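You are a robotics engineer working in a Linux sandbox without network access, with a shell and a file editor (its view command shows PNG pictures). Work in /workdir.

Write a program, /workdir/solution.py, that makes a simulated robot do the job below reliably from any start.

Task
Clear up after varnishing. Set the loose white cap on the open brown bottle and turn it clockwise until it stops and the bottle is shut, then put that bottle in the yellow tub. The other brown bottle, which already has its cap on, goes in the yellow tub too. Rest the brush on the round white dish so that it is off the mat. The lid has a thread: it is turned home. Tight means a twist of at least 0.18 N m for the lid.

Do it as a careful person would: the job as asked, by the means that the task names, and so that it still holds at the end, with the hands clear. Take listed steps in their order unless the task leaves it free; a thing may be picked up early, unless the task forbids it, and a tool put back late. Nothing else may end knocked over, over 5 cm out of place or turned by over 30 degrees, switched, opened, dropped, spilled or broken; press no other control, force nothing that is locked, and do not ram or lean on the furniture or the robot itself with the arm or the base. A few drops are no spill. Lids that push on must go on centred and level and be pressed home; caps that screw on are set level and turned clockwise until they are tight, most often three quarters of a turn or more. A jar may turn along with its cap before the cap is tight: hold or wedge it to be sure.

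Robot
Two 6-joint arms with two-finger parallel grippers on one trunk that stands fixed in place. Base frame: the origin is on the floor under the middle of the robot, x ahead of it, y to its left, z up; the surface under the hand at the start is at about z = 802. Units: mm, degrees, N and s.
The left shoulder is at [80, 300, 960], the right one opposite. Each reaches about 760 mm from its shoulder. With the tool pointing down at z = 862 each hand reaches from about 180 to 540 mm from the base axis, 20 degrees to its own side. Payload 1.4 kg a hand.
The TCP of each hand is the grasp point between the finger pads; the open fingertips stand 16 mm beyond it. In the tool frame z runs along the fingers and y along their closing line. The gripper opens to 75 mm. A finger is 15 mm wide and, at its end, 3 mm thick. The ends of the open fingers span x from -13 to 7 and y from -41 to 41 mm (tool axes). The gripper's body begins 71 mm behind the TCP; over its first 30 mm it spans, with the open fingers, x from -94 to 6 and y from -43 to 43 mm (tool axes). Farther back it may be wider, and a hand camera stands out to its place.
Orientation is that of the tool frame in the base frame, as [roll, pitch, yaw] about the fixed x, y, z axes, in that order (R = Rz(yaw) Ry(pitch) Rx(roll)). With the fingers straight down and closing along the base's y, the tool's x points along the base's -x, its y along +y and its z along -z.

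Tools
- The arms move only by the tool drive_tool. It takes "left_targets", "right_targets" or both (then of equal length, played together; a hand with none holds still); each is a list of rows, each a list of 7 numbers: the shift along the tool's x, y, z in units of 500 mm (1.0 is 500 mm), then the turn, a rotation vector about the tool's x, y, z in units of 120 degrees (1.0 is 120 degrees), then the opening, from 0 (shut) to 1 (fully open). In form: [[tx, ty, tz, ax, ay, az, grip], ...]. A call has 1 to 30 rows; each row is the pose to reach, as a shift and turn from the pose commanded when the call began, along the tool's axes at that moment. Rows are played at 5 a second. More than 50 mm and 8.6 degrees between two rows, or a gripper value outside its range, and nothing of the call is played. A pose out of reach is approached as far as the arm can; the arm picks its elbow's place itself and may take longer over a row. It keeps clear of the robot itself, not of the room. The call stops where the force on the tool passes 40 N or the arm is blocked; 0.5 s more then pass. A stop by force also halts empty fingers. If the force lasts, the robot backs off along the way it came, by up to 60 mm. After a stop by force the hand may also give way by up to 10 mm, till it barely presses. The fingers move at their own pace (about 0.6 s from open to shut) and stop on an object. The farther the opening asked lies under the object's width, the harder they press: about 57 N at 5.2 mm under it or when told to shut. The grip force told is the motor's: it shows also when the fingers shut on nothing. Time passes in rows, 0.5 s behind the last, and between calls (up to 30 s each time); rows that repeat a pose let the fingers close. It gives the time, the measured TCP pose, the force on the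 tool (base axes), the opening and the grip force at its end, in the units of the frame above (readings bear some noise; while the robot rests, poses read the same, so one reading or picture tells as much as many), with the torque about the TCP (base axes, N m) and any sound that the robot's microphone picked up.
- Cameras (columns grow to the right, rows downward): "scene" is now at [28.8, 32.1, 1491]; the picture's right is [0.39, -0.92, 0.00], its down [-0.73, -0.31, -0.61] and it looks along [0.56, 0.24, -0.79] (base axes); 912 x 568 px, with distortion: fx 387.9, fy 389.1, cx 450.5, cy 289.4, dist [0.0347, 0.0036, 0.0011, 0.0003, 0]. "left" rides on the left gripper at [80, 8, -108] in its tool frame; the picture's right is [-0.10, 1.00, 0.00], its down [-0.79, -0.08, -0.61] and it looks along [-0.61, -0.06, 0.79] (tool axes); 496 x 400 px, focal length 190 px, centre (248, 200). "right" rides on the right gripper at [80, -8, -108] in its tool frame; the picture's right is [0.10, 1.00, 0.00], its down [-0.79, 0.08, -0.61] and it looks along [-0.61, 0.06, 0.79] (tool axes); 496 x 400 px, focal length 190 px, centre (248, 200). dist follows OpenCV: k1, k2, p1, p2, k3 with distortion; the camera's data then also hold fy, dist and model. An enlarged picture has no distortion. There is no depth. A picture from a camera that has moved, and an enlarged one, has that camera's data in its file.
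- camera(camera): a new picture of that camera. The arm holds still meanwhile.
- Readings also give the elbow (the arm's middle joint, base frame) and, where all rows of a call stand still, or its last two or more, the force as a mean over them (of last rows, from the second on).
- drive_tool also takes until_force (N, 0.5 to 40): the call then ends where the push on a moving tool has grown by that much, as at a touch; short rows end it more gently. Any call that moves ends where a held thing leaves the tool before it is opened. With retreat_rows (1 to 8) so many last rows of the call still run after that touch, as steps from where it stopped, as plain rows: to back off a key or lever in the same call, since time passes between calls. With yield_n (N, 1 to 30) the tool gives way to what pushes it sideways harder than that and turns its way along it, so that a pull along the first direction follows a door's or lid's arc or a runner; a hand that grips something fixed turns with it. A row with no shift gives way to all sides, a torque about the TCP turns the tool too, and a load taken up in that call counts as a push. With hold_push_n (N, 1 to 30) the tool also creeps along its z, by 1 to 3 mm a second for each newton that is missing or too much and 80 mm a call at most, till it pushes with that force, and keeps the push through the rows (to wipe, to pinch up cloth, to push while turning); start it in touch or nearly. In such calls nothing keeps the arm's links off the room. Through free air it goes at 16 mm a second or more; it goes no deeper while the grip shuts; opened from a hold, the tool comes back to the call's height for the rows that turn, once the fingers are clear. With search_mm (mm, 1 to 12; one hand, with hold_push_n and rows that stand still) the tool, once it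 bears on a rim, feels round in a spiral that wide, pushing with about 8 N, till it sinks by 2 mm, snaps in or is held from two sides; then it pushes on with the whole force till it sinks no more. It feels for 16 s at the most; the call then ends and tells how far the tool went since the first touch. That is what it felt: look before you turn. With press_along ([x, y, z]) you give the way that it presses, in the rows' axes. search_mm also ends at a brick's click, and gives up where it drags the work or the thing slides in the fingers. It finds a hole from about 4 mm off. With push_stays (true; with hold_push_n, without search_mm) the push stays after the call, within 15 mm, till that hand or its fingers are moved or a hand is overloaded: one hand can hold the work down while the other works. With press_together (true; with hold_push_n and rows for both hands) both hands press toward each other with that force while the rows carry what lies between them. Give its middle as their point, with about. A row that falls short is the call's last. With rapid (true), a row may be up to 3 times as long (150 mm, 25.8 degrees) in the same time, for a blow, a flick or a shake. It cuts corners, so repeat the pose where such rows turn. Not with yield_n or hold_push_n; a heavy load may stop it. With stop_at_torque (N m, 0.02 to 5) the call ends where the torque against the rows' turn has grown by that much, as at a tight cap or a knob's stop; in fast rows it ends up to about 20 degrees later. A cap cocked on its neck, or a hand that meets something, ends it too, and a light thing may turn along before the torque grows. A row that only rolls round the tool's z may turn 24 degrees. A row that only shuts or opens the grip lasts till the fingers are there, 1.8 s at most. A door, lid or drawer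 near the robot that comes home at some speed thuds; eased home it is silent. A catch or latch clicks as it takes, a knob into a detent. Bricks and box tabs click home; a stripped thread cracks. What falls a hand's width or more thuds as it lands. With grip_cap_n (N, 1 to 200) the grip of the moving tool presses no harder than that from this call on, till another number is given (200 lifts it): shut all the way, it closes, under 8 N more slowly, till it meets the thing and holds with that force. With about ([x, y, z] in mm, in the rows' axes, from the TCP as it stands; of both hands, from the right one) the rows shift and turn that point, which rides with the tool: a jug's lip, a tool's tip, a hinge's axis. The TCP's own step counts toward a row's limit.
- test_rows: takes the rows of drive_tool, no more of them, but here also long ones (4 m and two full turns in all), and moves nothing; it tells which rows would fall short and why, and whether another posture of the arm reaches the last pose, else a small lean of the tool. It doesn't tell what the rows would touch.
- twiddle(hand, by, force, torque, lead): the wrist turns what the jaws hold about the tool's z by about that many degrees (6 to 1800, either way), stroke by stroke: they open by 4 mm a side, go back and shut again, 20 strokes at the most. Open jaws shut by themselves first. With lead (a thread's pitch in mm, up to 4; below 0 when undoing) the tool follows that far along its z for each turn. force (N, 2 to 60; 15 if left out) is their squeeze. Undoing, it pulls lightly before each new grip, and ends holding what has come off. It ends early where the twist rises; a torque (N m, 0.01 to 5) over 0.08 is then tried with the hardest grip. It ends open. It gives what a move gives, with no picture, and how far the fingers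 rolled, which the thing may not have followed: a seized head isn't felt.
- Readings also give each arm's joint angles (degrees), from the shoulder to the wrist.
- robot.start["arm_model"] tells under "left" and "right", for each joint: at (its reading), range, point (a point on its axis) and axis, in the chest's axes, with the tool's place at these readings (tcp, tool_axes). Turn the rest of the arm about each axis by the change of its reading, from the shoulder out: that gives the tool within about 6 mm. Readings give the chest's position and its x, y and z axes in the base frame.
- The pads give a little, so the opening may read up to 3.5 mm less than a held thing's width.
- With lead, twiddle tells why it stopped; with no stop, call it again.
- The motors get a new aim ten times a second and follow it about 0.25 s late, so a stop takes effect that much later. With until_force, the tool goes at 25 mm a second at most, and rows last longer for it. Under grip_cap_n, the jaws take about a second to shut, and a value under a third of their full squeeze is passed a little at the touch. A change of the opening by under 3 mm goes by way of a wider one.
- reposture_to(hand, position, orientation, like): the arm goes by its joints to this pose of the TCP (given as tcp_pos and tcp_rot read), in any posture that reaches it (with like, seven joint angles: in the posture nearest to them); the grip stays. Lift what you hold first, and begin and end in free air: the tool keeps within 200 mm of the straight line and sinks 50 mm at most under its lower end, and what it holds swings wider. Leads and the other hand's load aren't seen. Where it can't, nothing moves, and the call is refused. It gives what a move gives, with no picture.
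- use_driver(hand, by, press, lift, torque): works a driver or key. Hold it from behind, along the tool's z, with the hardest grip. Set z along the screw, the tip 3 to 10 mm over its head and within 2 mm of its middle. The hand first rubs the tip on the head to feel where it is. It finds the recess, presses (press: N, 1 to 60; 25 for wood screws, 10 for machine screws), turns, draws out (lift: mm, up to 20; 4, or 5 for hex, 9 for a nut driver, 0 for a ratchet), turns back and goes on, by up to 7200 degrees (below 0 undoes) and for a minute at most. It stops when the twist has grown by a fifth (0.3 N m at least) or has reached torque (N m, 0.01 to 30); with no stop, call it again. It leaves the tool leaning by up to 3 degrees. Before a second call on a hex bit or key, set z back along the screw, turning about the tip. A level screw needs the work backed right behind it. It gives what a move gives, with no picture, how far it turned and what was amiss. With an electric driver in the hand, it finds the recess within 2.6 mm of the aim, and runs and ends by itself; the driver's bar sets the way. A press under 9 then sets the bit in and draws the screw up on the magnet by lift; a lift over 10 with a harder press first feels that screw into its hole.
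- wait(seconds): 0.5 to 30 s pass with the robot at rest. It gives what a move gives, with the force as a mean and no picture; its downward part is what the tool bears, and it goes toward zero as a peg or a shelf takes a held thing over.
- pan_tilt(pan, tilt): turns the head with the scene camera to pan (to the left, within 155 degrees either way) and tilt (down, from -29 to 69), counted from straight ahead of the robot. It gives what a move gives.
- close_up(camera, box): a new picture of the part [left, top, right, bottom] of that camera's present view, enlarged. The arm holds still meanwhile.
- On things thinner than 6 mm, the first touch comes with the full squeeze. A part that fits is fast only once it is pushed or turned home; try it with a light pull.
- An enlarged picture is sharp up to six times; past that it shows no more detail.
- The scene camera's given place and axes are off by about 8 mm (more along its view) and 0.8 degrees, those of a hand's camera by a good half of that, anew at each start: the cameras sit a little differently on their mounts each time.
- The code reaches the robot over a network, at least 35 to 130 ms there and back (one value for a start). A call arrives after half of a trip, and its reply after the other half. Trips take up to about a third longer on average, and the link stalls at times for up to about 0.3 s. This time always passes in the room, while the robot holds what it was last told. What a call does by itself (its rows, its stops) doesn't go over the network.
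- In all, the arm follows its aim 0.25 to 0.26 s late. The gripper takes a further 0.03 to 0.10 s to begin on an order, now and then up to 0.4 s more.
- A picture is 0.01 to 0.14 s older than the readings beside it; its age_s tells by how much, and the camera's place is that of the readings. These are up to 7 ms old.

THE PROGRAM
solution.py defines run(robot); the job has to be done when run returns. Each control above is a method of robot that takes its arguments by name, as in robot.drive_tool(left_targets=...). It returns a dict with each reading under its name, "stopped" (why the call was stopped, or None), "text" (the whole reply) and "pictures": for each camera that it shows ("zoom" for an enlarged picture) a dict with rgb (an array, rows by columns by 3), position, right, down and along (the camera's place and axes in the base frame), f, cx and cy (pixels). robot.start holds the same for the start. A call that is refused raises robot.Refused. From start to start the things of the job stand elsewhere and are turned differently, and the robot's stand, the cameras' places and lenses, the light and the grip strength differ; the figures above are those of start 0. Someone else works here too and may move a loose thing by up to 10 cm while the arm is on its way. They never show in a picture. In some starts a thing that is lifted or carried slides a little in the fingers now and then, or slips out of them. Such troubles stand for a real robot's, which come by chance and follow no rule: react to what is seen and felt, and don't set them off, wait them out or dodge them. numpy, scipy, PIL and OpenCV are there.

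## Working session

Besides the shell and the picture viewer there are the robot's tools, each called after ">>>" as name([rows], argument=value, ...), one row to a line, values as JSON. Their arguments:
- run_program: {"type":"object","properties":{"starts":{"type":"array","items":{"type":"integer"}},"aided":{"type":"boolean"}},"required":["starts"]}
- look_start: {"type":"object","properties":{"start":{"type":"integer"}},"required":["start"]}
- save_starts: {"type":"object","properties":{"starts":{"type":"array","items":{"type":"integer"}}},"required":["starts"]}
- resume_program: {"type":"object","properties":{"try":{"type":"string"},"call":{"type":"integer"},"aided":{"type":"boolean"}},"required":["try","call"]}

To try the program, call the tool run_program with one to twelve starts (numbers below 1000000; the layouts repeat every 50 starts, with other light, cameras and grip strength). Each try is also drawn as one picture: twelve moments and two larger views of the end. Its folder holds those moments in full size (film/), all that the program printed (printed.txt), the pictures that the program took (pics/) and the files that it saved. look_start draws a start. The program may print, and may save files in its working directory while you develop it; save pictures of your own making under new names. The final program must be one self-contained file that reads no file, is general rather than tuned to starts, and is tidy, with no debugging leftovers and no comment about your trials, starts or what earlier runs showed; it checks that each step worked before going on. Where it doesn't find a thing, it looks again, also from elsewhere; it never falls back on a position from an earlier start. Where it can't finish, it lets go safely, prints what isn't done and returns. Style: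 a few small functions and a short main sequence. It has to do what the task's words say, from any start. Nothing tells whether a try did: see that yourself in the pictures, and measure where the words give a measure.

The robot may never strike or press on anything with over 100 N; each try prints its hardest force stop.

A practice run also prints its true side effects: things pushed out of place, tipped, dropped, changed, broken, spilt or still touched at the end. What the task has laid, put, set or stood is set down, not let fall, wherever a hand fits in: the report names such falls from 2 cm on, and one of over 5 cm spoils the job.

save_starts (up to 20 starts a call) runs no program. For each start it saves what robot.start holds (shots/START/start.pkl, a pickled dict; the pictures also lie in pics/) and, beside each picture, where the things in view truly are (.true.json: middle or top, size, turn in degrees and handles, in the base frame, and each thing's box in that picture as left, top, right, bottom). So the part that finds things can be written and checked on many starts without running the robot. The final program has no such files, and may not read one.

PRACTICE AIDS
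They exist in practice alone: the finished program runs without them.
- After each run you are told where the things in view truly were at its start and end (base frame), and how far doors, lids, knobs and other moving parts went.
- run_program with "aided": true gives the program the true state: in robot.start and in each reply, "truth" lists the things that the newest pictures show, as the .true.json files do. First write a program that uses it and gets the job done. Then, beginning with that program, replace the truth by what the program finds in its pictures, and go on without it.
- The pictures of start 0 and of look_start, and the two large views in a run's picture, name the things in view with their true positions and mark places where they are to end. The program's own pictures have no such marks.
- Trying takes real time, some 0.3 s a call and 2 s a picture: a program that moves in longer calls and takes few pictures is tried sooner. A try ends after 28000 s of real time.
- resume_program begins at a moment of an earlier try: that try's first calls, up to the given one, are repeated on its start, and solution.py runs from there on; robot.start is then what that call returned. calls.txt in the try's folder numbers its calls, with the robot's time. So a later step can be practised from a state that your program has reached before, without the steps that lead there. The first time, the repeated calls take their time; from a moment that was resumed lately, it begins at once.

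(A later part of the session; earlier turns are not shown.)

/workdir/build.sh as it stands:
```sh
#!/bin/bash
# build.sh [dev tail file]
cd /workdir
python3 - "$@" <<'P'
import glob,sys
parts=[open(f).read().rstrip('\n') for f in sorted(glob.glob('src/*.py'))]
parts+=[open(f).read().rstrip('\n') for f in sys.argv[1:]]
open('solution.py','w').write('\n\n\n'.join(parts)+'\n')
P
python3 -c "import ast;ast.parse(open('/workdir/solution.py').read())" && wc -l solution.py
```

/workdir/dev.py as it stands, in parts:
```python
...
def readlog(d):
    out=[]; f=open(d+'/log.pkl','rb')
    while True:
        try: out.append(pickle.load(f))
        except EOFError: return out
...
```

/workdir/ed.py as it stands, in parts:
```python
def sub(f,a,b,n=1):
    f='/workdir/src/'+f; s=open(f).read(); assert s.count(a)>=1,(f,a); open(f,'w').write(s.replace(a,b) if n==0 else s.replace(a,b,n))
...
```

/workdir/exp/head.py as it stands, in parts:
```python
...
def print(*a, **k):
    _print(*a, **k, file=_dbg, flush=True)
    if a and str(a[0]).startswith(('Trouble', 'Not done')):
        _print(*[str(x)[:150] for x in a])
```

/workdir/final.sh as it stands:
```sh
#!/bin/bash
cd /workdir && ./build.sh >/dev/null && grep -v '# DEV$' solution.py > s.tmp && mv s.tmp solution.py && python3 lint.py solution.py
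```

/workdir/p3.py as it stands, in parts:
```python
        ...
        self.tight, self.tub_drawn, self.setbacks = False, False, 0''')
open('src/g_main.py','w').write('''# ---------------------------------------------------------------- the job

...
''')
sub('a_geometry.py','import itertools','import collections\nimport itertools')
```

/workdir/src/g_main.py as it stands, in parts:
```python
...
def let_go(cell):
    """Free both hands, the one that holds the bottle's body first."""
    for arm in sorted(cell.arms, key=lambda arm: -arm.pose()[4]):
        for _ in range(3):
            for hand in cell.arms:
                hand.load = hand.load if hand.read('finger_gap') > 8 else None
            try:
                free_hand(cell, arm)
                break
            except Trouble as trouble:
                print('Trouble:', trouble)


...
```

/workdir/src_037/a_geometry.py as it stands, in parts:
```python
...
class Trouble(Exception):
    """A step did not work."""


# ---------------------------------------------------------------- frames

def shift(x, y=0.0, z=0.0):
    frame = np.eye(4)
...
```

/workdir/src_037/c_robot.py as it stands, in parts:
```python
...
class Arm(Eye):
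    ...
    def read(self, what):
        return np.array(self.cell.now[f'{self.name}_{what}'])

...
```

View /workdir/runs/041_start109/film.png

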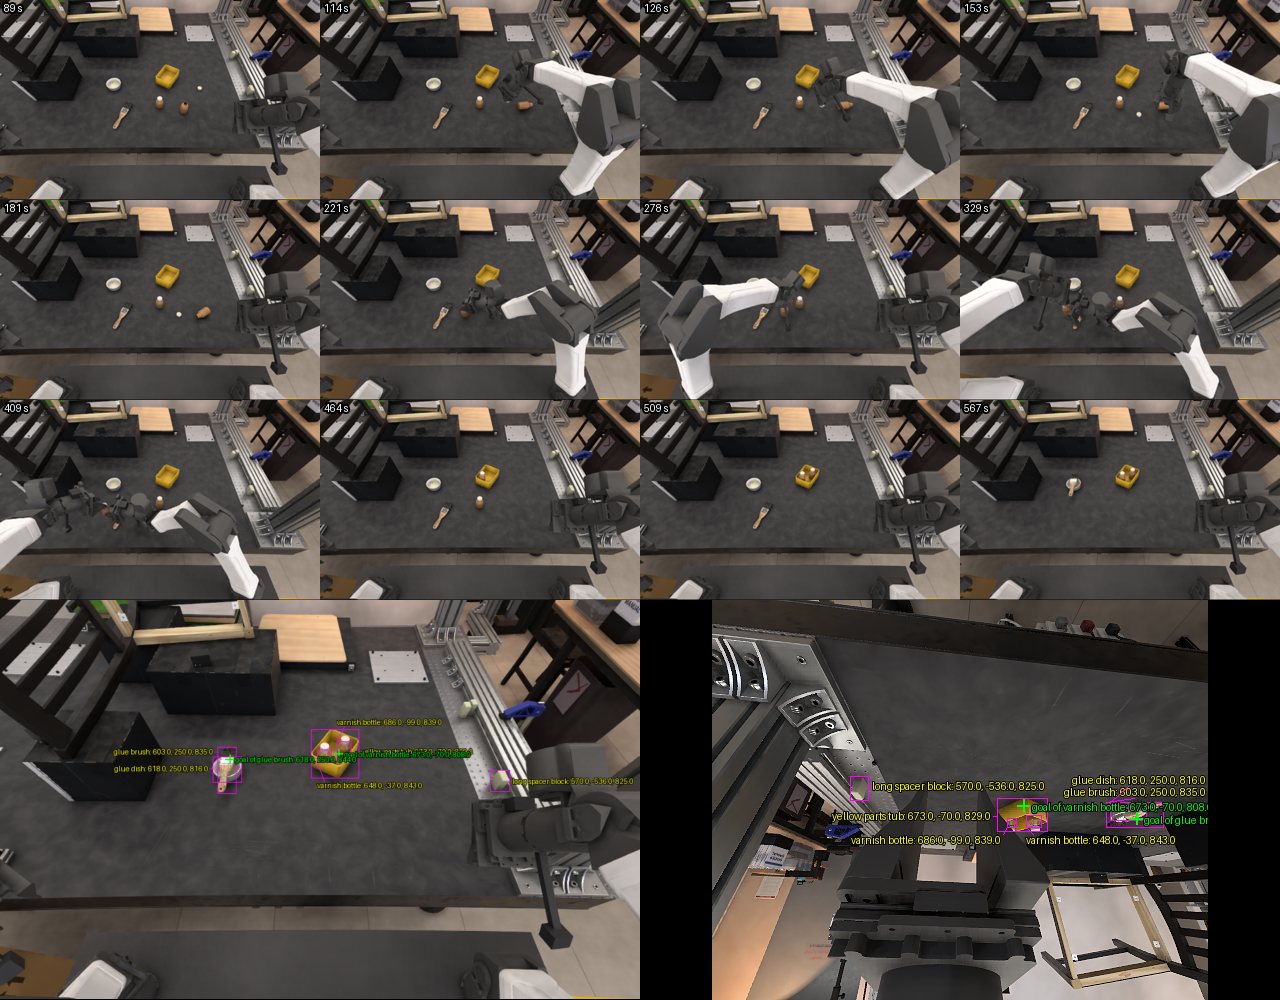

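```bash
cd /workdir && cut -c1-200 runs/041_start109/dbg.txt | grep -v credit | grep -v '^left_\|^right_\|^chest\|^head' | head -110; python3 scan.py runs/041_start109 | cut -c1-250
```

```text
('cap', array([[-0.87, -0.  , -0.5 ,  6.41],
       [-0.  ,  1.  , -0.  ,  0.  ],
       [ 0.5 , -0.  , -0.87, 18.6 ],
       [ 0.  ,  0.  ,  0.  ,  1.  ]])) [ 441.92 -154.12  917.13   59.79   29.87]
Trouble: the open bottle is not to be seen
   at call 7 clock: 118.7
right joints allow a turn about the tool's z of: [130.0, -130.0]
   stock tub moved 0.1 [671.24 -71.97 801.01]
   stock dish moved 0.0 [617.64 248.33 801.  ]
   stock other bottle moved 0.0 [477.57 -21.44 800.98]
   stock brush moved 0.3 [417.45 173.61 801.  ]
   stock fallen open bottle moved 0.0 [ 467.28 -269.23  800.98]
   unseen []
   settled 1 [-0.17  0.07 -0.44  0.1  -0.16]
set        t133.9 pose [ 415.25 -122.49  818.64   30.1    29.43] lag [-0.02  0.96  0.05  0.71 -0.09 -0.08] F [-2.8 -1.4  2.5] M [ 0.04 -0.05 -0.05] gap 24.7  
   stock tub moved 0.1 [671.31 -71.93 801.01]
   stock dish moved 0.0 [617.65 248.31 801.  ]
   stock other bottle moved 0.0 [477.58 -21.43 800.97]
   stock brush moved 0.1 [417.37 173.53 801.  ]
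   stock fallen open bottle moved 0.0 [ 467.27 -269.23  800.96]
   stock cap moved 2.3 [ 418.   -122.95  801.  ]
   unseen []
STATE stock1 after call 30
   right sees fallen open bottle at [ 463.02 -272.59  794.14] was [ 467.27 -269.23  800.96]
   low: right sees fallen open bottle at [ 463.68 -272.5   794.39] was [ 463.02 -272.59  794.14]
   settled 0 [-1.01  0.44 -0.49  0.07  0.06]
at fallen open bottle t163.8 pose [ 467.08 -306.24  817.61  -82.5   -17.94] lag [-0.05  0.09 -0.04 -0.04  0.   -0.05] F [ 2.  -0.2  0.5] M [-0.01  0.03 -0.01] gap 47.4  
lifted     t167.9 pose [ 466.3  -306.19  922.14  -82.5   -17.94] lag [-0.06 -0.65 -0.38  0.18 -0.12 -0.03] F [-2.8  1.6 -1.2] M [-0.02 -0.05 -0.02] gap 0.2  
Trouble: the right arm did not get there: stopped in row 1 (right hand): the held thing left the tool; the commanded pose is now the measured one
   at call 43 clock: 169.3
right joints allow a turn about the tool's z of: [40.0, -190.0]
stopped in row 1 (right hand): the held thing left the tool; the commanded pose is now the measured one
   stock tub moved 0.0 [671.3  -71.94 801.02]
   stock dish moved 0.0 [617.65 248.33 800.99]
   stock other bottle moved 0.0 [477.59 -21.43 800.95]
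   stock brush moved 0.1 [417.34 173.59 801.01]
   stock fallen open bottle moved 0.0 [ 416.13 -241.25  801.01]
   stock cap moved 0.0 [ 418.   -122.96  801.  ]
   unseen []
STATE stock2 after call 54
   right sees fallen open bottle at [ 413.35 -241.94  795.87] was [ 416.13 -241.25  801.01]
   low: right sees fallen open bottle at [ 412.52 -239.79  796.42] was [ 413.35 -241.94  795.87]
   settled 0 [ 0.22 -0.8   0.03 -0.23  0.11]
at fallen open bottle t200.2 pose [ 394.12 -211.55  819.86  122.22  -17.89] lag [ 0.07  0.05 -0.03 -0.    0.    0.07] F [-0.2 -1.5 -0.9] M [-0.02 -0.01 -0.01] gap 47.2  
lifted     t204.4 pose [ 393.8  -212.03  920.42  122.22  -17.89] lag [ 0.07 -0.88 -0.55  0.39 -0.02  0.08] F [ 0.4 -0.2 -3.1] M [ 0.04 -0.02  0.05] gap 18.5  
   settled 0 [ 0.66 -0.67  0.28 -0.25 -0.21]
set        t219.1 pose [420.32  55.95 877.59  75.13  72.  ] lag [0.07 1.31 0.28 1.23 0.38 0.02] F [-1.4 -1.3  3.9] M [-0.06  0.12 -0.08] gap 18.4  
   stock tub moved 0.1 [671.27 -71.91 801.02]
   stock dish moved 0.0 [617.64 248.32 800.99]
   stock other bottle moved 0.0 [477.6  -21.44 800.93]
   stock brush moved 0.1 [417.41 173.54 801.02]
   stock open bottle moved 5.9 [423.95  54.1  801.  ]
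   stock cap moved 0.0 [ 418.   -122.95  801.  ]
   unseen []
STATE stock3 after call 82
   left sees cap at [ 419.23 -127.44  803.62] was [ 418.   -122.95  801.  ]
   low: left sees cap at [ 418.83 -127.94  804.33] was [ 419.23 -127.44  803.62]
   settled 0 [-0.54  0.56  1.25  0.08  0.07]
at cap     t251.2 pose [ 414.76 -124.3   823.38  -45.08   36.93] lag [ 0.01  0.1  -0.09  0.09 -0.15 -0.07] F [ 3.9 -5.6  0.9] M [0.12 0.03 0.03] gap 50.1  
lifted     t255.1 pose [ 413.97 -122.86  914.49  -45.22   36.73] lag [-0.03 -0.56 -1.26  0.86 -0.02 -0.2 ] F [-0.7  1.2 -2.4] M [-0.05 -0.04 -0.04] gap 24.5  
   left sees open bottle at [427.35  57.46 802.31] was [423.95  54.1  801.  ]
   low: left sees open bottle at [427.16  57.5  801.51] was [427.35  57.46 802.31]
STATE over after call 100
   load cap (array([ 0.3 , -0.43,  2.19,  0.7 ,  0.12,  0.  ]), np.float64(0.9604356523671927))
   slid 0.16
   aim: bottle [-0.45 -0.34  0.22]
   settled 1 [-0.5  -0.46 -1.46 -0.06 -0.13]
   level [ 2.49  1.92 -3.33]
   levelled [ 0.99 -0.07 -3.54]
   hook (0, 0, 0) [ 0.53 -0.33 -4.01]
pressed    t285.1 pose [421.79  56.88 889.53  14.7   37.44] lag [ 0.17  2.48  0.6   3.04  2.08 -0.45] F [-1.1  1.3  7.9] M [0.02 0.08 0.02] gap 24.5  
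turned     t295.6 pose [421.08  61.46 887.88 -75.76  37.38] lag [ 0.41  2.33  0.69  2.7  -2.04  0.26] F [-3.8 -0.3  5.3] M [-0.06 -0.01  0.03] gap 24.5  
hanging    t300.0 pose [418.37  60.21 921.72 -76.08  37.8 ] lag [-0.21 -0.57 -1.02  0.4  -0.48  0.04] F [-1.4 -0.3 -2.2] M [-0.06 -0.04 -0.04] gap 24.5  
STATE hanging after call 117
   load capped bottle (array([-1.39,  0.36,  1.89, -0.24, -3.34,  0.01]), np.float64(0.8522727272727273))
   settled 5 [-1.26  0.05 -0.78  0.11 -0.17]
   settled 0 [ 0.39 -1.19  1.18  0.2  -0.02]
helper     t328.7 pose [375.1  204.04 914.28  75.2   84.98] lag [ 0.41  0.93 -0.48  0.06  0.55  0.32] F [-1.9 -3.6  0.5] M [ 0.05 -0.05 -0.01] gap 75.0  
STATE both after call 135
   take [ 2.37  2.38 -2.27  2.43  0.32  0.  ]
   settled 7 [-0.4  -0.23 -0.84  0.13  0.1 ]
16:0.12 32:0.07 48:0.10 64:0.13 79:0.11 95:0.06 111:0.07    take [ 1.8   3.69 -2.74  1.24 -0.76 -0.  ]
   settled 6 [-0.64  0.39 -0.88  0.13 -0.  ]
16:0.08 32:0.08 48:0.08 64:0.05 80:0.24 88:0.31 93:0.31 97:0.38 101:0.44    take [ 5.38 -4.23  1.01  0.38  0.34  0.  ]
   settled 5 [-0.33 -0.71 -0.91 -0.22 -0.12]
   scene sees tub at [671.14 -71.97 801.02] was [671.27 -71.91 801.02]
   low: left sees tub at [671.57 -69.38 803.78] was [671.14 -71.97 801.02]
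   settled 5 [-0.08 -0.89  0.95 -0.17  0.11]
set        t449.9 pose [641.79 -37.33 885.15 -30.14  64.5 ] lag [ 0.11  1.3  -0.22  1.36  0.13  0.01] F [-3.   2.1  2.3] M [-0.01  0.    0.  ] gap 24.4  
   stock tub moved 5.5 [668.17 -71.39 803.78]
   stock dish moved 0.0 [617.66 248.33 800.99]
   stock other bottle moved 0.0 [477.62 -21.45 800.92]
   stock brush moved 0.1 [417.46 173.55 801.02]
   stock capped bottle moved 4.9 [643.46 -38.24 807.78]
   unseen []
STATE stock4 after call 225
   right sees other bottle at [476.81 -20.31 801.54] was [477.62 -21.45 800.92]
   low: right sees other bottle at [475.73 -17.19 802.89] was [476.81 -20.31 801.54]
   settled 0 [ 0.58 -0.41 -0.65 -0.13 -0.28]
at other bottle t479.7 pose [472.89 -25.96 874.59  59.9   64.83] lag [ 0.18  0.04  0.05 -0.01  0.16  0.15] F [-0.1 -0.8  0. ] M [ 0.01 -0.04 -0.01] gap 49.9  
lifted     t483.5 pose [472.02 -27.6  967.05  59.77  64.6 ] lag [ 0.23 -0.73 -0.93  0.58  0.19  0.06] F [-0.4  0.6 -3.1] M [ 0.06 -0.08  0.01] gap 24.2  
   scene sees tub at [668.08 -71.4  803.78] was [668.17 -71.39 803.78]
   low: scene sees tub at [668.12 -71.33 803.78] was [668.08 -71.4  803.78]
   settled 1 [-0.43 -1.03 -1.64 -0.11 -0.41]
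set        t497.1 pose [ 677.85 -105.99  876.22   29.     63.83] lag [-0.02  1.2   0.19  0.88  0.2   0.06] F [-2.4 -0.3  2.3] M [-0.06  0.07  0.01] gap 24.2  
   stock tub moved 0.2 [668.19 -71.37 803.78]
   stock dish moved 0.0 [617.66 248.34 800.99]
   stock other bottle moved 5.8 [ 679.06 -100.67  807.78]
   stock brush moved 0.3 [417.74 173.42 801.03]
   stock capped bottle moved 0.0 [643.47 -38.24 807.78]
runs/041_start109
  4->5 t118.7 cap SLID in right [ 4.4 -5.1 10.5] -> [ 0.9  1.9 11.1] tilt 1->4 moved 267 
  13->14 t126.5 cap SLID in right [ 0.9  1.9 11.1] -> [ 1.9 -2.1 11.5] tilt 5->1 moved 266 
  41->42 t167.9 drive_tool open moved 55 [470.0, -266.0, 821.0]->[420.0, -242.0, 821.0] yaw 7.0->33.0 tilt 90; right hand was 40 off, now right 128 off at [ 466. -306.  922.] 
  66->67 t208.7 open SLID in right [38.2 -4.8 10.7] -> [34.8 -5.   9.5] tilt 91->46 moved 131 
  94->95 t259.3 cap SLID in left [ 7.5  3.4 13.8] -> [ 5.3 -1.5 12.9] tilt 0->0 moved 176 
  103->104 t266.7 cap SLID in left [ 4.  -2.  11.8] -> [ 5.4 -0.7 14.5] tilt 0->20 moved 10 
  106->107 t271.8 open SLID in left [35.9 -0.8 41.7] -> [38.5 -2.3 37.1] tilt 0->5 moved 3 
  118->119 t306.7 open SLID in left [30.4  5.2 40.4] -> [23.8  0.1 42.2] tilt 0->1 moved 160 
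  118->119 t306.7 cap SLID in left [6.7 5.  9.4] -> [ 0.1  0.2 11.3] tilt 0->1 moved 160 
  200->201 t436.6 open SLID in left [33.1  3.8 21.3] -> [35.5  3.5 23.6] tilt 1->1 moved 376 
  200->201 t436.6 cap SLID in left [0.2 4.4 6.5] -> [3.1 3.5 7.9] tilt 1->1 moved 375 
  207->208 t441.4 open SLID in left [35.6  1.1 22.4] -> [35.9  4.1 22.9] tilt 1->2 moved 45 
  207->208 t441.4 cap SLID in left [2.6 0.8 7.9] -> [3.2 4.5 7.9] tilt 1->2 moved 45 
  208->209 t443.0 open SLID in left [35.9  4.1 22.9] -> [35.6  1.2 23.1] tilt 2->1 moved 10 
  208->209 t443.0 cap SLID in left [3.2 4.5 7.9] -> [3.1 1.3 7.6] tilt 2->1 moved 10 
  237->238 t486.6 shut SLID in right [31.5 -2.  24.6] -> [28.  3. 26.] tilt 1->1 moved 224 
  278->279 t537.4 brush SLID in left [14.9  1.5  1.6] -> [13.8 -1.2  1.8] tilt 1->0 moved 199 
```

```bash
cd /workdir && cat > t68.py <<'E'
import glob, dev, sys, numpy as np
n=0
for d in sorted(glob.glob('runs/0*')):
    try: L=dev.readlog(d)
    except Exception as e: continue
    if len(L)<100: continue
    n+=1
    for i,(k,name,kw,r,tag) in enumerate(L):
        s=r.get('stopped')
        if s and 'left the tool' in s:
            loads={a:(v[1][0] if v[1] else None) for a,v in tag['arms'].items()} if tag else None
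            side='left' if 'left hand' in s else 'right'
            print(d,k,loads,r[side+'_tcp_pos'],'prev',L[i-1][3].get(side+'_tcp_pos'),L[i-1][3].get(side+'_finger_gap'),L[i-2][3].get(side+'_tcp_pos'),L[i-2][3].get(side+'_finger_gap'))
print(n)
E
python3 t68.py
```

```text
runs/017_start39 133 {'right': 'capped bottle', 'left': 'capped bottle'} [366.6, -205.4, 976.1] prev [370.2, -209.7, 975.3] 24.2 [371.3, -208.5, 975.1] 24.2
runs/017_start5 162 {'right': 'capped bottle', 'left': 'capped bottle'} [378.6, -217.2, 974.5] prev [371.6, -218.4, 975.1] 22.1 [370.5, -217.4, 975.4] 22.7
runs/020_start32 234 {'right': None, 'left': 'brush'} [492.3, 276.0, 917.1] prev [492.4, 276.4, 917.5] 0.0 [493.2, 275.6, 818.3] 33.3
runs/020_start7 58 {'right': 'cap', 'left': None} [464.2, -40.8, 926.3] prev [568.5, -209.0, 927.5] 24.2 [570.3, -209.1, 828.5] 24.2
runs/021_start15 126 {'right': 'cap', 'left': None} [469.1, -113.7, 894.4] prev [469.3, -114.5, 894.0] 11.4 [469.6, -115.6, 902.0] 21.5
runs/021_start17 228 {'right': None, 'left': 'brush'} [558.6, 192.8, 913.6] prev [450.6, 184.3, 914.4] 37.0 [452.1, 183.0, 820.5] 37.0
runs/024_start23 249 {'right': None, 'left': 'brush'} [355.8, 150.7, 912.2] prev [354.1, 151.1, 819.3] 37.1 [353.5, 151.1, 819.1] 61.9
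runs/030_start33 215 {'right': None, 'left': 'brush'} [371.5, 197.1, 915.2] prev [371.3, 198.2, 818.7] 37.1 [371.1, 198.0, 818.7] 61.5
runs/036_start23 227 {'right': None, 'left': 'brush'} [357.6, 154.4, 912.2] prev [356.2, 154.1, 819.4] 37.2 [355.9, 154.1, 819.4] 61.7
runs/037_start109 481 {'right': 'other bottle', 'left': None} [480.2, -18.6, 976.0] prev [480.2, -17.0, 879.7] 24.4 [479.8, -16.2, 879.9] 50.0
runs/039_start115 266 {'right': None, 'left': 'brush'} [445.0, 161.6, 911.1] prev [444.0, 161.1, 816.2] 37.0 [444.0, 160.9, 816.1] 62.6
runs/041_start109 43 {'right': 'open bottle', 'left': None} [471.5, -304.6, 921.8] prev [471.3, -304.9, 922.1] 0.2 [472.4, -304.8, 817.2] 18.4
102
```

```bash
cd /workdir && cp -r src src_041 && cat ed.py && python3 - <<'E'
from ed import sub
sub('a_geometry.py', '''    """A step did not work."""
''', '''    """A step did not work."""


# A useless picture can make a fit fail; that is met like any other trouble, by looking again.
TROUBLES = Trouble, ValueError, cv2.error
''')
s=open('src/g_main.py').read()
s=s.replace('except Trouble as trouble:','except TROUBLES as trouble:')
open('src/g_main.py','w').write(s)
E
./build.sh exp/head.py
```

```text
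def sub(f,a,b,n=1):
    f='/workdir/src/'+f; s=open(f).read(); assert s.count(a)>=1,(f,a); open(f,'w').write(s.replace(a,b) if n==0 else s.replace(a,b,n))
def between(f,a,b,new):
    f='/workdir/src/'+f; s=open(f).read(); i=s.index(a); j=s.index(b,i+1) if b else len(s); open(f,'w').write(s[:i]+new+s[j:])
1600 solution.py
```

>>> run_program(starts=[123,124,125,126,127,128,129,130,131,132,133,134], aided=true)

```text
start 123: the program ran to its end; ended at 397 s after 243 calls; force stops 0; side effects: none; picture: runs/042_start123/film.png
truly, at the start (base frame, mm): varnish bottle middle [347.0, -121.0, 839.0], turned -7.0 degrees; yellow parts tub middle [644.0, -135.0, 829.0], turned 110.0 degrees; varnish bottle middle [417.0, -20.0, 835.0], turned -90.0 degrees; glue brush middle [356.0, 142.0, 808.0], turned 94.0 degrees; glue dish middle [612.0, 231.0, 816.0], turned -90.0 degrees; lid middle [537.0, -260.0, 807.0], turned -90.0 degrees; lid middle [417.0, -20.0, 867.0], turned -90.0 degrees; long spacer block middle [620.0, -536.0, 825.0], turned -90.0 degrees; taped riser block middle [652.0, 562.0, 881.0], turned -90.0 degrees; short stop block middle [635.0, 638.0, 980.0], turned -110.0 degrees
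truly, at the end (base frame, mm): varnish bottle middle [632.0, -174.0, 843.0], turned 0.0 degrees; yellow parts tub middle [644.0, -135.0, 829.0], turned 110.0 degrees; varnish bottle middle [643.0, -100.0, 839.0], turned -159.0 degrees; glue brush middle [622.0, 232.0, 835.0], turned 179.0 degrees; glue dish middle [612.0, 231.0, 816.0], turned -90.0 degrees; lid middle [632.0, -174.0, 879.0], turned 63.0 degrees

start 124: the program ran to its end; ended at 443 s after 284 calls; force stops 0; side effects: none; picture: runs/042_start124/film.png
truly, at the start (base frame, mm): varnish bottle middle [397.0, -290.0, 839.0], turned -151.0 degrees; yellow parts tub middle [637.0, -196.0, 829.0], turned -79.0 degrees; varnish bottle middle [410.0, -140.0, 835.0], turned -90.0 degrees; glue brush middle [349.0, 68.0, 808.0], turned -121.0 degrees; glue dish middle [520.0, 90.0, 816.0], turned -90.0 degrees; lid middle [410.0, -140.0, 867.0], turned -90.0 degrees; long spacer block middle [570.0, -486.0, 825.0], turned -90.0 degrees; taped riser block middle [602.0, 612.0, 881.0], turned -90.0 degrees
truly, at the end (base frame, mm): varnish bottle middle [610.0, -170.0, 843.0], turned -124.0 degrees; yellow parts tub middle [637.0, -196.0, 829.0], turned -79.0 degrees; varnish bottle middle [649.0, -231.0, 839.0], turned -138.0 degrees; glue brush middle [524.0, 94.0, 836.0], turned -136.0 degrees; glue dish middle [520.0, 90.0, 816.0], turned -90.0 degrees; lid middle [610.0, -170.0, 879.0], turned 42.0 degrees; long spacer block middle [570.0, -486.0, 825.0], turned -90.0 degrees; lid middle [649.0, -231.0, 871.0], turned -138.0 degrees

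start 125: the program ran to its end; ended at 390 s after 247 calls; force stops 0; side effects: none; picture: runs/042_start125/film.png
truly, at the start (base frame, mm): varnish bottle middle [427.0, -125.0, 839.0], turned -57.0 degrees; yellow parts tub middle [736.0, -61.0, 829.0], turned 102.0 degrees; varnish bottle middle [468.0, -20.0, 835.0], turned -90.0 degrees; glue brush middle [508.0, 100.0, 808.0], turned -90.0 degrees; glue dish middle [521.0, 302.0, 816.0], turned -79.0 degrees; lid middle [588.0, -260.0, 807.0], turned -90.0 degrees; long spacer block middle [520.0, -536.0, 825.0], turned -90.0 degrees; lid middle [468.0, -20.0, 867.0], turned -90.0 degrees; taped riser block middle [552.0, 562.0, 881.0], turned -90.0 degrees
truly, at the end (base frame, mm): varnish bottle middle [723.0, -96.0, 843.0], turned -83.0 degrees; yellow parts tub middle [736.0, -61.0, 829.0], turned 102.0 degrees; varnish bottle middle [710.0, -31.0, 839.0], turned -78.0 degrees; glue brush middle [512.0, 302.0, 835.0], turned 16.0 degrees; glue dish middle [521.0, 302.0, 816.0], turned -79.0 degrees; short stop block middle [535.0, 638.0, 980.0], turned -110.0 degrees; long spacer block middle [520.0, -536.0, 825.0], turned -90.0 degrees; taped riser block middle [552.0, 562.0, 881.0], turned -90.0 degrees

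start 126: the program ran to its end; ended at 406 s after 260 calls; force stops 0; side effects: none; picture: runs/042_start126/film.png
truly, at the start (base frame, mm): varnish bottle middle [519.0, -297.0, 839.0], turned 36.0 degrees; yellow parts tub middle [683.0, -225.0, 829.0], turned -30.0 degrees; varnish bottle middle [460.0, -158.0, 835.0], turned -90.0 degrees; glue brush middle [492.0, -10.0, 808.0], turned 94.0 degrees; glue dish middle [570.0, 72.0, 816.0], turned -90.0 degrees; long spacer block middle [620.0, -486.0, 825.0], turned -90.0 degrees; lid middle [580.0, -398.0, 807.0], turned -90.0 degrees; taped riser block middle [652.0, 612.0, 881.0], turned -90.0 degrees
truly, at the end (base frame, mm): varnish bottle middle [655.0, -194.0, 843.0], turned 59.0 degrees; yellow parts tub middle [683.0, -225.0, 829.0], turned -30.0 degrees; varnish bottle middle [698.0, -251.0, 839.0], turned -46.0 degrees; glue brush middle [554.0, 62.0, 835.0], turned 30.0 degrees; glue dish middle [570.0, 72.0, 816.0], turned -90.0 degrees; lid middle [655.0, -194.0, 880.0], turned 41.0 degrees; long spacer block middle [620.0, -486.0, 825.0], turned -90.0 degrees

start 127: the program ran to its end; ended at 391 s after 243 calls; force stops 0; side effects: none; picture: runs/042_start127/film.png
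truly, at the start (base frame, mm): varnish bottle middle [337.0, -92.0, 839.0], turned -131.0 degrees; yellow parts tub middle [597.0, -12.0, 829.0], turned 132.0 degrees; varnish bottle middle [410.0, 74.0, 835.0], turned -90.0 degrees; glue brush middle [349.0, 285.0, 808.0], turned 111.0 degrees; glue dish middle [578.0, 242.0, 816.0], turned 171.0 degrees; lid middle [530.0, -166.0, 807.0], turned -90.0 degrees; lid middle [410.0, 74.0, 867.0], turned -90.0 degrees; long spacer block middle [570.0, -486.0, 825.0], turned -90.0 degrees; taped riser block middle [602.0, 612.0, 881.0], turned -90.0 degrees; short stop block middle [585.0, 688.0, 980.0], turned -110.0 degrees
truly, at the end (base frame, mm): varnish bottle middle [602.0, -50.0, 843.0], turned -135.0 degrees; yellow parts tub middle [597.0, -12.0, 829.0], turned 132.0 degrees; varnish bottle middle [583.0, 23.0, 839.0], turned -107.0 degrees; glue brush middle [590.0, 242.0, 835.0], turned 179.0 degrees; glue dish middle [578.0, 242.0, 816.0], turned 171.0 degrees; long spacer block middle [570.0, -486.0, 825.0], turned -90.0 degrees

start 128: the program ran to its end; ended at 398 s after 242 calls; force stops 0; side effects: none; picture: runs/042_start128/film.png
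truly, at the start (base frame, mm): varnish bottle middle [421.0, -222.0, 839.0], turned 3.0 degrees; yellow parts tub middle [650.0, -90.0, 829.0], turned 136.0 degrees; varnish bottle middle [410.0, -58.0, 835.0], turned -90.0 degrees; glue brush middle [467.0, 114.0, 808.0], turned -137.0 degrees; glue dish middle [636.0, 123.0, 816.0], turned -38.0 degrees; lid middle [530.0, -298.0, 807.0], turned -90.0 degrees; lid middle [410.0, -58.0, 867.0], turned -90.0 degrees; long spacer block middle [570.0, -536.0, 825.0], turned -90.0 degrees; taped riser block middle [602.0, 562.0, 881.0], turned -90.0 degrees
truly, at the end (base frame, mm): varnish bottle middle [633.0, -59.0, 843.0], turned 28.0 degrees; yellow parts tub middle [650.0, -90.0, 829.0], turned 136.0 degrees; varnish bottle middle [652.0, -126.0, 839.0], turned -148.0 degrees; glue brush middle [641.0, 124.0, 836.0], turned 164.0 degrees; glue dish middle [636.0, 123.0, 816.0], turned -38.0 degrees; long spacer block middle [570.0, -536.0, 825.0], turned -90.0 degrees

start 129: the program ran to its end; ended at 420 s after 259 calls; force stops 0; side effects: none; picture: runs/042_start129/film.png
truly, at the start (base frame, mm): varnish bottle middle [453.0, 2.0, 839.0], turned -36.0 degrees; yellow parts tub middle [662.0, 110.0, 829.0], turned -26.0 degrees; varnish bottle middle [460.0, 182.0, 835.0], turned -90.0 degrees; glue brush middle [488.0, 344.0, 808.0], turned -58.0 degrees; glue dish middle [641.0, 365.0, 816.0], turned -49.0 degrees; lid middle [460.0, 182.0, 867.0], turned -90.0 degrees; lid middle [580.0, -58.0, 807.0], turned -90.0 degrees; taped riser block middle [652.0, 612.0, 881.0], turned -90.0 degrees
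truly, at the end (base frame, mm): varnish bottle middle [621.0, 106.0, 843.0], turned -58.0 degrees; yellow parts tub middle [662.0, 110.0, 829.0], turned -26.0 degrees; varnish bottle middle [682.0, 72.0, 839.0], turned -147.0 degrees; glue brush middle [629.0, 364.0, 835.0], turned 17.0 degrees; glue dish middle [641.0, 365.0, 816.0], turned -49.0 degrees

start 130: the program ran to its end; ended at 397 s after 256 calls; force stops 0; side effects: none; picture: runs/042_start130/film.png
truly, at the start (base frame, mm): varnish bottle middle [408.0, -218.0, 839.0], turned 68.0 degrees; yellow parts tub middle [564.0, -94.0, 829.0], turned -147.0 degrees; varnish bottle middle [410.0, -77.0, 835.0], turned -90.0 degrees; glue brush middle [437.0, 165.0, 808.0], turned 47.0 degrees; glue dish middle [610.0, 224.0, 816.0], turned 8.0 degrees; lid middle [530.0, -317.0, 807.0], turned -90.0 degrees; lid middle [410.0, -77.0, 867.0], turned -90.0 degrees; long spacer block middle [570.0, -486.0, 825.0], turned -90.0 degrees; taped riser block middle [602.0, 612.0, 881.0], turned -90.0 degrees; short stop block middle [585.0, 688.0, 980.0], turned -110.0 degrees
truly, at the end (base frame, mm): varnish bottle middle [537.0, -125.0, 843.0], turned 65.0 degrees; yellow parts tub middle [564.0, -94.0, 829.0], turned -147.0 degrees; varnish bottle middle [579.0, -65.0, 839.0], turned -87.0 degrees; glue brush middle [598.0, 225.0, 835.0], turned -1.0 degrees; glue dish middle [610.0, 224.0, 816.0], turned 8.0 degrees; lid middle [537.0, -125.0, 879.0], turned 57.0 degrees; long spacer block middle [570.0, -486.0, 825.0], turned -90.0 degrees; lid middle [579.0, -65.0, 871.0], turned -87.0 degrees

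start 131: the program ran to its end; ended at 395 s after 247 calls; force stops 0; side effects: none; picture: runs/042_start131/film.png
truly, at the start (base frame, mm): varnish bottle middle [507.0, -200.0, 839.0], turned 34.0 degrees; yellow parts tub middle [654.0, 40.0, 829.0], turned -39.0 degrees; varnish bottle middle [532.0, 80.0, 835.0], turned -90.0 degrees; glue brush middle [458.0, 193.0, 808.0], turned 58.0 degrees; glue dish middle [683.0, 247.0, 816.0], turned -101.0 degrees; long spacer block middle [570.0, -436.0, 825.0], turned -90.0 degrees; lid middle [532.0, 80.0, 867.0], turned -90.0 degrees; lid middle [652.0, -160.0, 807.0], turned -90.0 degrees; taped riser block middle [602.0, 662.0, 881.0], turned -90.0 degrees
truly, at the end (base frame, mm): varnish bottle middle [627.0, 34.0, 843.0], turned 41.0 degrees; yellow parts tub middle [654.0, 40.0, 829.0], turned -39.0 degrees; varnish bottle middle [667.0, -3.0, 839.0], turned -84.0 degrees; glue brush middle [667.0, 247.0, 835.0], turned -1.0 degrees; glue dish middle [683.0, 247.0, 816.0], turned -101.0 degrees; long spacer block middle [570.0, -436.0, 825.0], turned -90.0 degrees

start 132: the program ran to its end; ended at 460 s after 289 calls; force stops 0; side effects: none; picture: runs/042_start132/film.png
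truly, at the start (base frame, mm): varnish bottle middle [495.0, 120.0, 839.0], turned 26.0 degrees; yellow parts tub middle [619.0, 137.0, 829.0], turned 64.0 degrees; varnish bottle middle [410.0, 152.0, 835.0], turned -90.0 degrees; glue brush middle [496.0, 274.0, 808.0], turned 176.0 degrees; glue dish middle [566.0, 394.0, 816.0], turned 54.0 degrees; lid middle [410.0, 152.0, 867.0], turned -90.0 degrees; long spacer block middle [570.0, -436.0, 825.0], turned -90.0 degrees; lid middle [530.0, -88.0, 807.0], turned -90.0 degrees; taped riser block middle [602.0, 662.0, 881.0], turned -90.0 degrees
truly, at the end (base frame, mm): varnish bottle middle [614.0, 171.0, 843.0], turned 93.0 degrees; yellow parts tub middle [619.0, 137.0, 829.0], turned 64.0 degrees; varnish bottle middle [615.0, 103.0, 839.0], turned -102.0 degrees; glue brush middle [583.0, 411.0, 835.0], turned -134.0 degrees; glue dish middle [566.0, 394.0, 816.0], turned 53.0 degrees; long spacer block middle [570.0, -436.0, 825.0], turned -90.0 degrees
Trouble: the left arm did not get there: stopped in row 9 (left hand): the held thing left the tool; the commanded pose is now the measured one

start 133: the program ran to its end; ended at 402 s after 245 calls; force stops 0; side effects: none; picture: runs/042_start133/film.png
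truly, at the start (base frame, mm): varnish bottle middle [326.0, -81.0, 839.0], turned 119.0 degrees; yellow parts tub middle [660.0, 102.0, 829.0], turned 116.0 degrees; varnish bottle middle [407.0, 30.0, 835.0], turned -90.0 degrees; glue brush middle [366.0, 221.0, 808.0], turned -82.0 degrees; glue dish middle [470.0, 321.0, 816.0], turned -13.0 degrees; lid middle [527.0, -210.0, 807.0], turned -90.0 degrees; long spacer block middle [520.0, -486.0, 825.0], turned -90.0 degrees; lid middle [407.0, 30.0, 867.0], turned -90.0 degrees; taped riser block middle [552.0, 612.0, 881.0], turned -90.0 degrees
truly, at the end (base frame, mm): varnish bottle middle [656.0, 62.0, 843.0], turned 86.0 degrees; yellow parts tub middle [660.0, 102.0, 829.0], turned 116.0 degrees; varnish bottle middle [651.0, 137.0, 839.0], turned -110.0 degrees; glue brush middle [457.0, 324.0, 835.0], turned -14.0 degrees; glue dish middle [470.0, 321.0, 816.0], turned -13.0 degrees; long spacer block middle [520.0, -486.0, 825.0], turned -90.0 degrees; taped riser block middle [552.0, 612.0, 881.0], turned -90.0 degrees; short stop block middle [535.0, 688.0, 980.0], turned -110.0 degrees

start 134: the program ran to its end; ended at 407 s after 264 calls; force stops 0; side effects: none; picture: runs/042_start134/film.png
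truly, at the start (base frame, mm): varnish bottle middle [279.0, -135.0, 839.0], turned 83.0 degrees; yellow parts tub middle [610.0, -25.0, 829.0], turned -99.0 degrees; varnish bottle middle [360.0, 2.0, 835.0], turned -90.0 degrees; glue brush middle [430.0, 148.0, 808.0], turned 0.0 degrees; glue dish middle [610.0, 241.0, 816.0], turned -174.0 degrees; lid middle [480.0, -238.0, 807.0], turned -90.0 degrees; taped riser block middle [552.0, 462.0, 881.0], turned -90.0 degrees; lid middle [360.0, 2.0, 867.0], turned -90.0 degrees; short stop block middle [535.0, 538.0, 980.0], turned -110.0 degrees; long spacer block middle [520.0, -636.0, 825.0], turned -90.0 degrees
truly, at the end (base frame, mm): varnish bottle middle [616.0, -63.0, 843.0], turned 42.0 degrees; yellow parts tub middle [610.0, -25.0, 829.0], turned -99.0 degrees; varnish bottle middle [596.0, 9.0, 839.0], turned -114.0 degrees; glue brush middle [593.0, 238.0, 835.0], turned 0.0 degrees; glue dish middle [610.0, 241.0, 816.0], turned -174.0 degrees; short stop block middle [535.0, 538.0, 980.0], turned -110.0 degrees; taped riser block middle [552.0, 462.0, 881.0], turned -90.0 degrees
```

```bash
cd /workdir && python3 scan.py runs/042_* | grep -v SLID | cut -c1-260; grep -h ':0\.' runs/042_*/dbg.txt | grep -v clock | sed 's/ *take.*//' | awk '{print $(NF-4),$(NF-3),$(NF-2),$(NF-1),$NF}' | grep ':0\.[3-9]' ; grep -c 'hook failed' runs/042_*/dbg.txt
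```

```text
runs/042_start123
runs/042_start124
runs/042_start125
runs/042_start126
  108->109 t193.4 drive_tool cap moved 5 [396.0, -210.0, 960.0]->[396.0, -210.0, 955.0] yaw -75.0->-75.0 tilt 3; right hand was 36 off, now right 22 off at [ 382. -213.  971.] 
  236->237 t382.9 drive_tool brush moved 96 [490.0, -11.0, 900.0]->[555.0, 60.0, 901.0] yaw 93.0->30.0 tilt 3; right hand was 68 off, now right 79 off at [485.  25. 914.] 
runs/042_start127
runs/042_start128
runs/042_start129
runs/042_start130
runs/042_start131
  220->221 t366.7 drive_tool brush moved 214 [457.0, 194.0, 902.0]->[665.0, 244.0, 901.0] yaw 57.0->-1.0 tilt 3; left hand was 67 off, now left 79 off at [588. 253. 914.] 
runs/042_start132
runs/042_start133
runs/042_start134
64:0.14 78:0.34 82:0.37 86:0.40 90:0.35
64:0.19 75:0.33 79:0.40 83:0.41 87:0.56
78:0.26 85:0.37 89:0.38 93:0.41 97:0.67
78:0.09 94:0.33 98:0.34 102:0.41 106:0.41
72:0.30 77:0.41 81:0.39 85:0.40 89:0.35
64:0.28 70:0.36 74:0.40 78:0.43 82:0.59
80:0.28 86:0.32 90:0.41 94:0.43 98:0.41
94:0.30 99:0.34 103:0.38 107:0.40 111:0.66
89:0.29 94:0.40 98:0.41 102:0.42 106:0.55
80:0.27 87:0.34 91:0.44 95:0.39 99:0.51
64:0.22 74:0.38 78:0.40 82:0.45 86:0.62
64:0.15 78:0.31 82:0.35 86:0.41 90:0.42
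runs/042_start123/dbg.txt:0
runs/042_start124/dbg.txt:1
runs/042_start125/dbg.txt:0
runs/042_start126/dbg.txt:0
runs/042_start127/dbg.txt:0
runs/042_start128/dbg.txt:0
runs/042_start129/dbg.txt:0
runs/042_start130/dbg.txt:0
runs/042_start131/dbg.txt:0
runs/042_start132/dbg.txt:0
runs/042_start133/dbg.txt:0
runs/042_start134/dbg.txt:0
```

View /workdir/runs/042_start132/film.png

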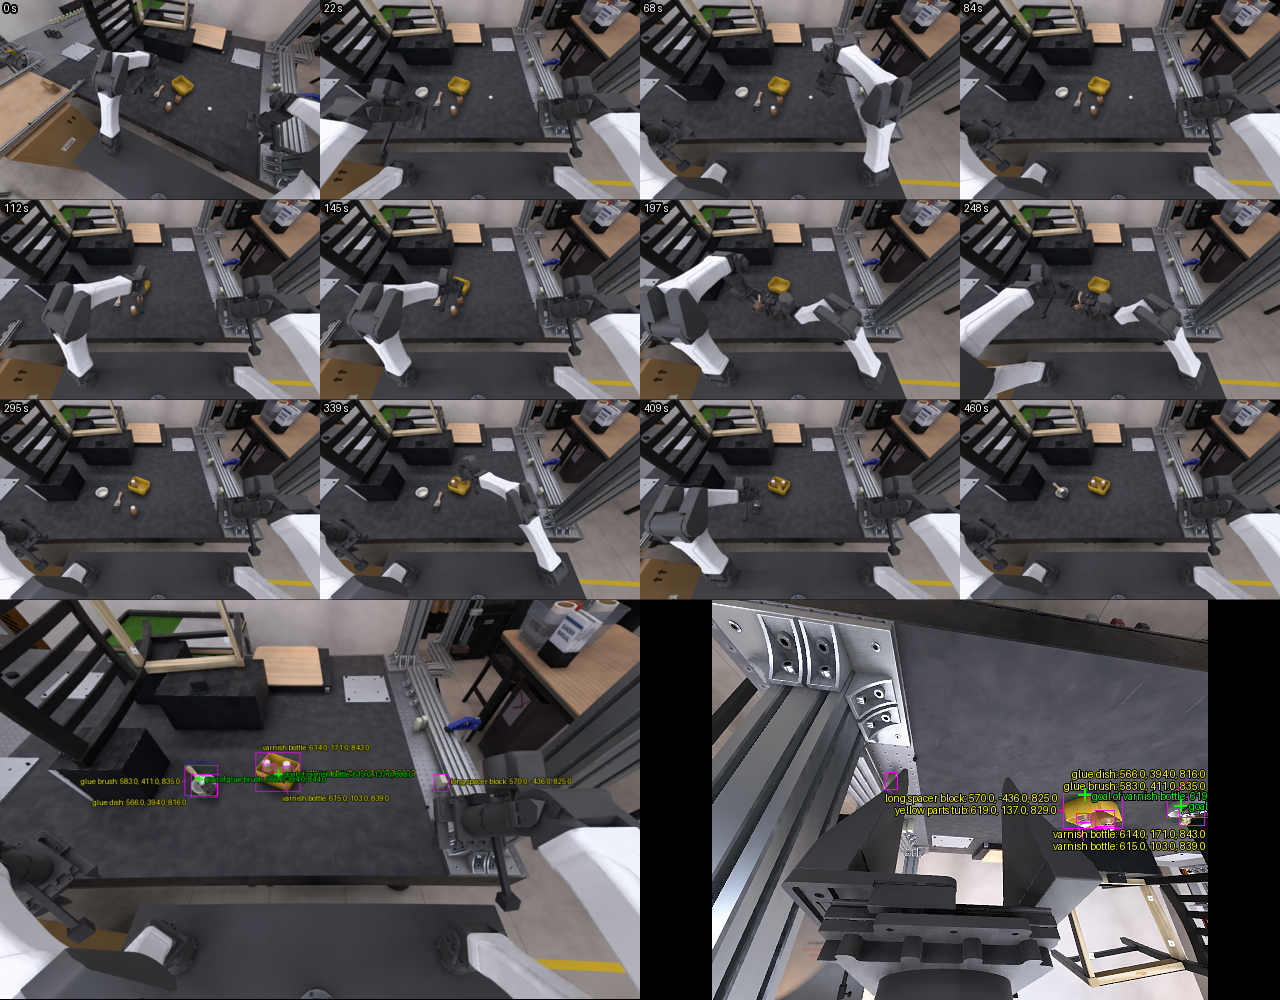

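```bash
cd /workdir && ./final.sh && wc -l solution.py && grep -n "DEV\|dev\.\|print(\|open(" solution.py
```

```text
1524 lines; 163 functions; longest (29, 'find_edges')
unused top []
1523 solution.py
1444:            print('Trouble:', trouble)
1504:                print('Trouble:', trouble)
1520:            print('Trouble:', trouble)
1523:        print(f'Not done: the {name} belongs at the {HOMES[name]}.')
```

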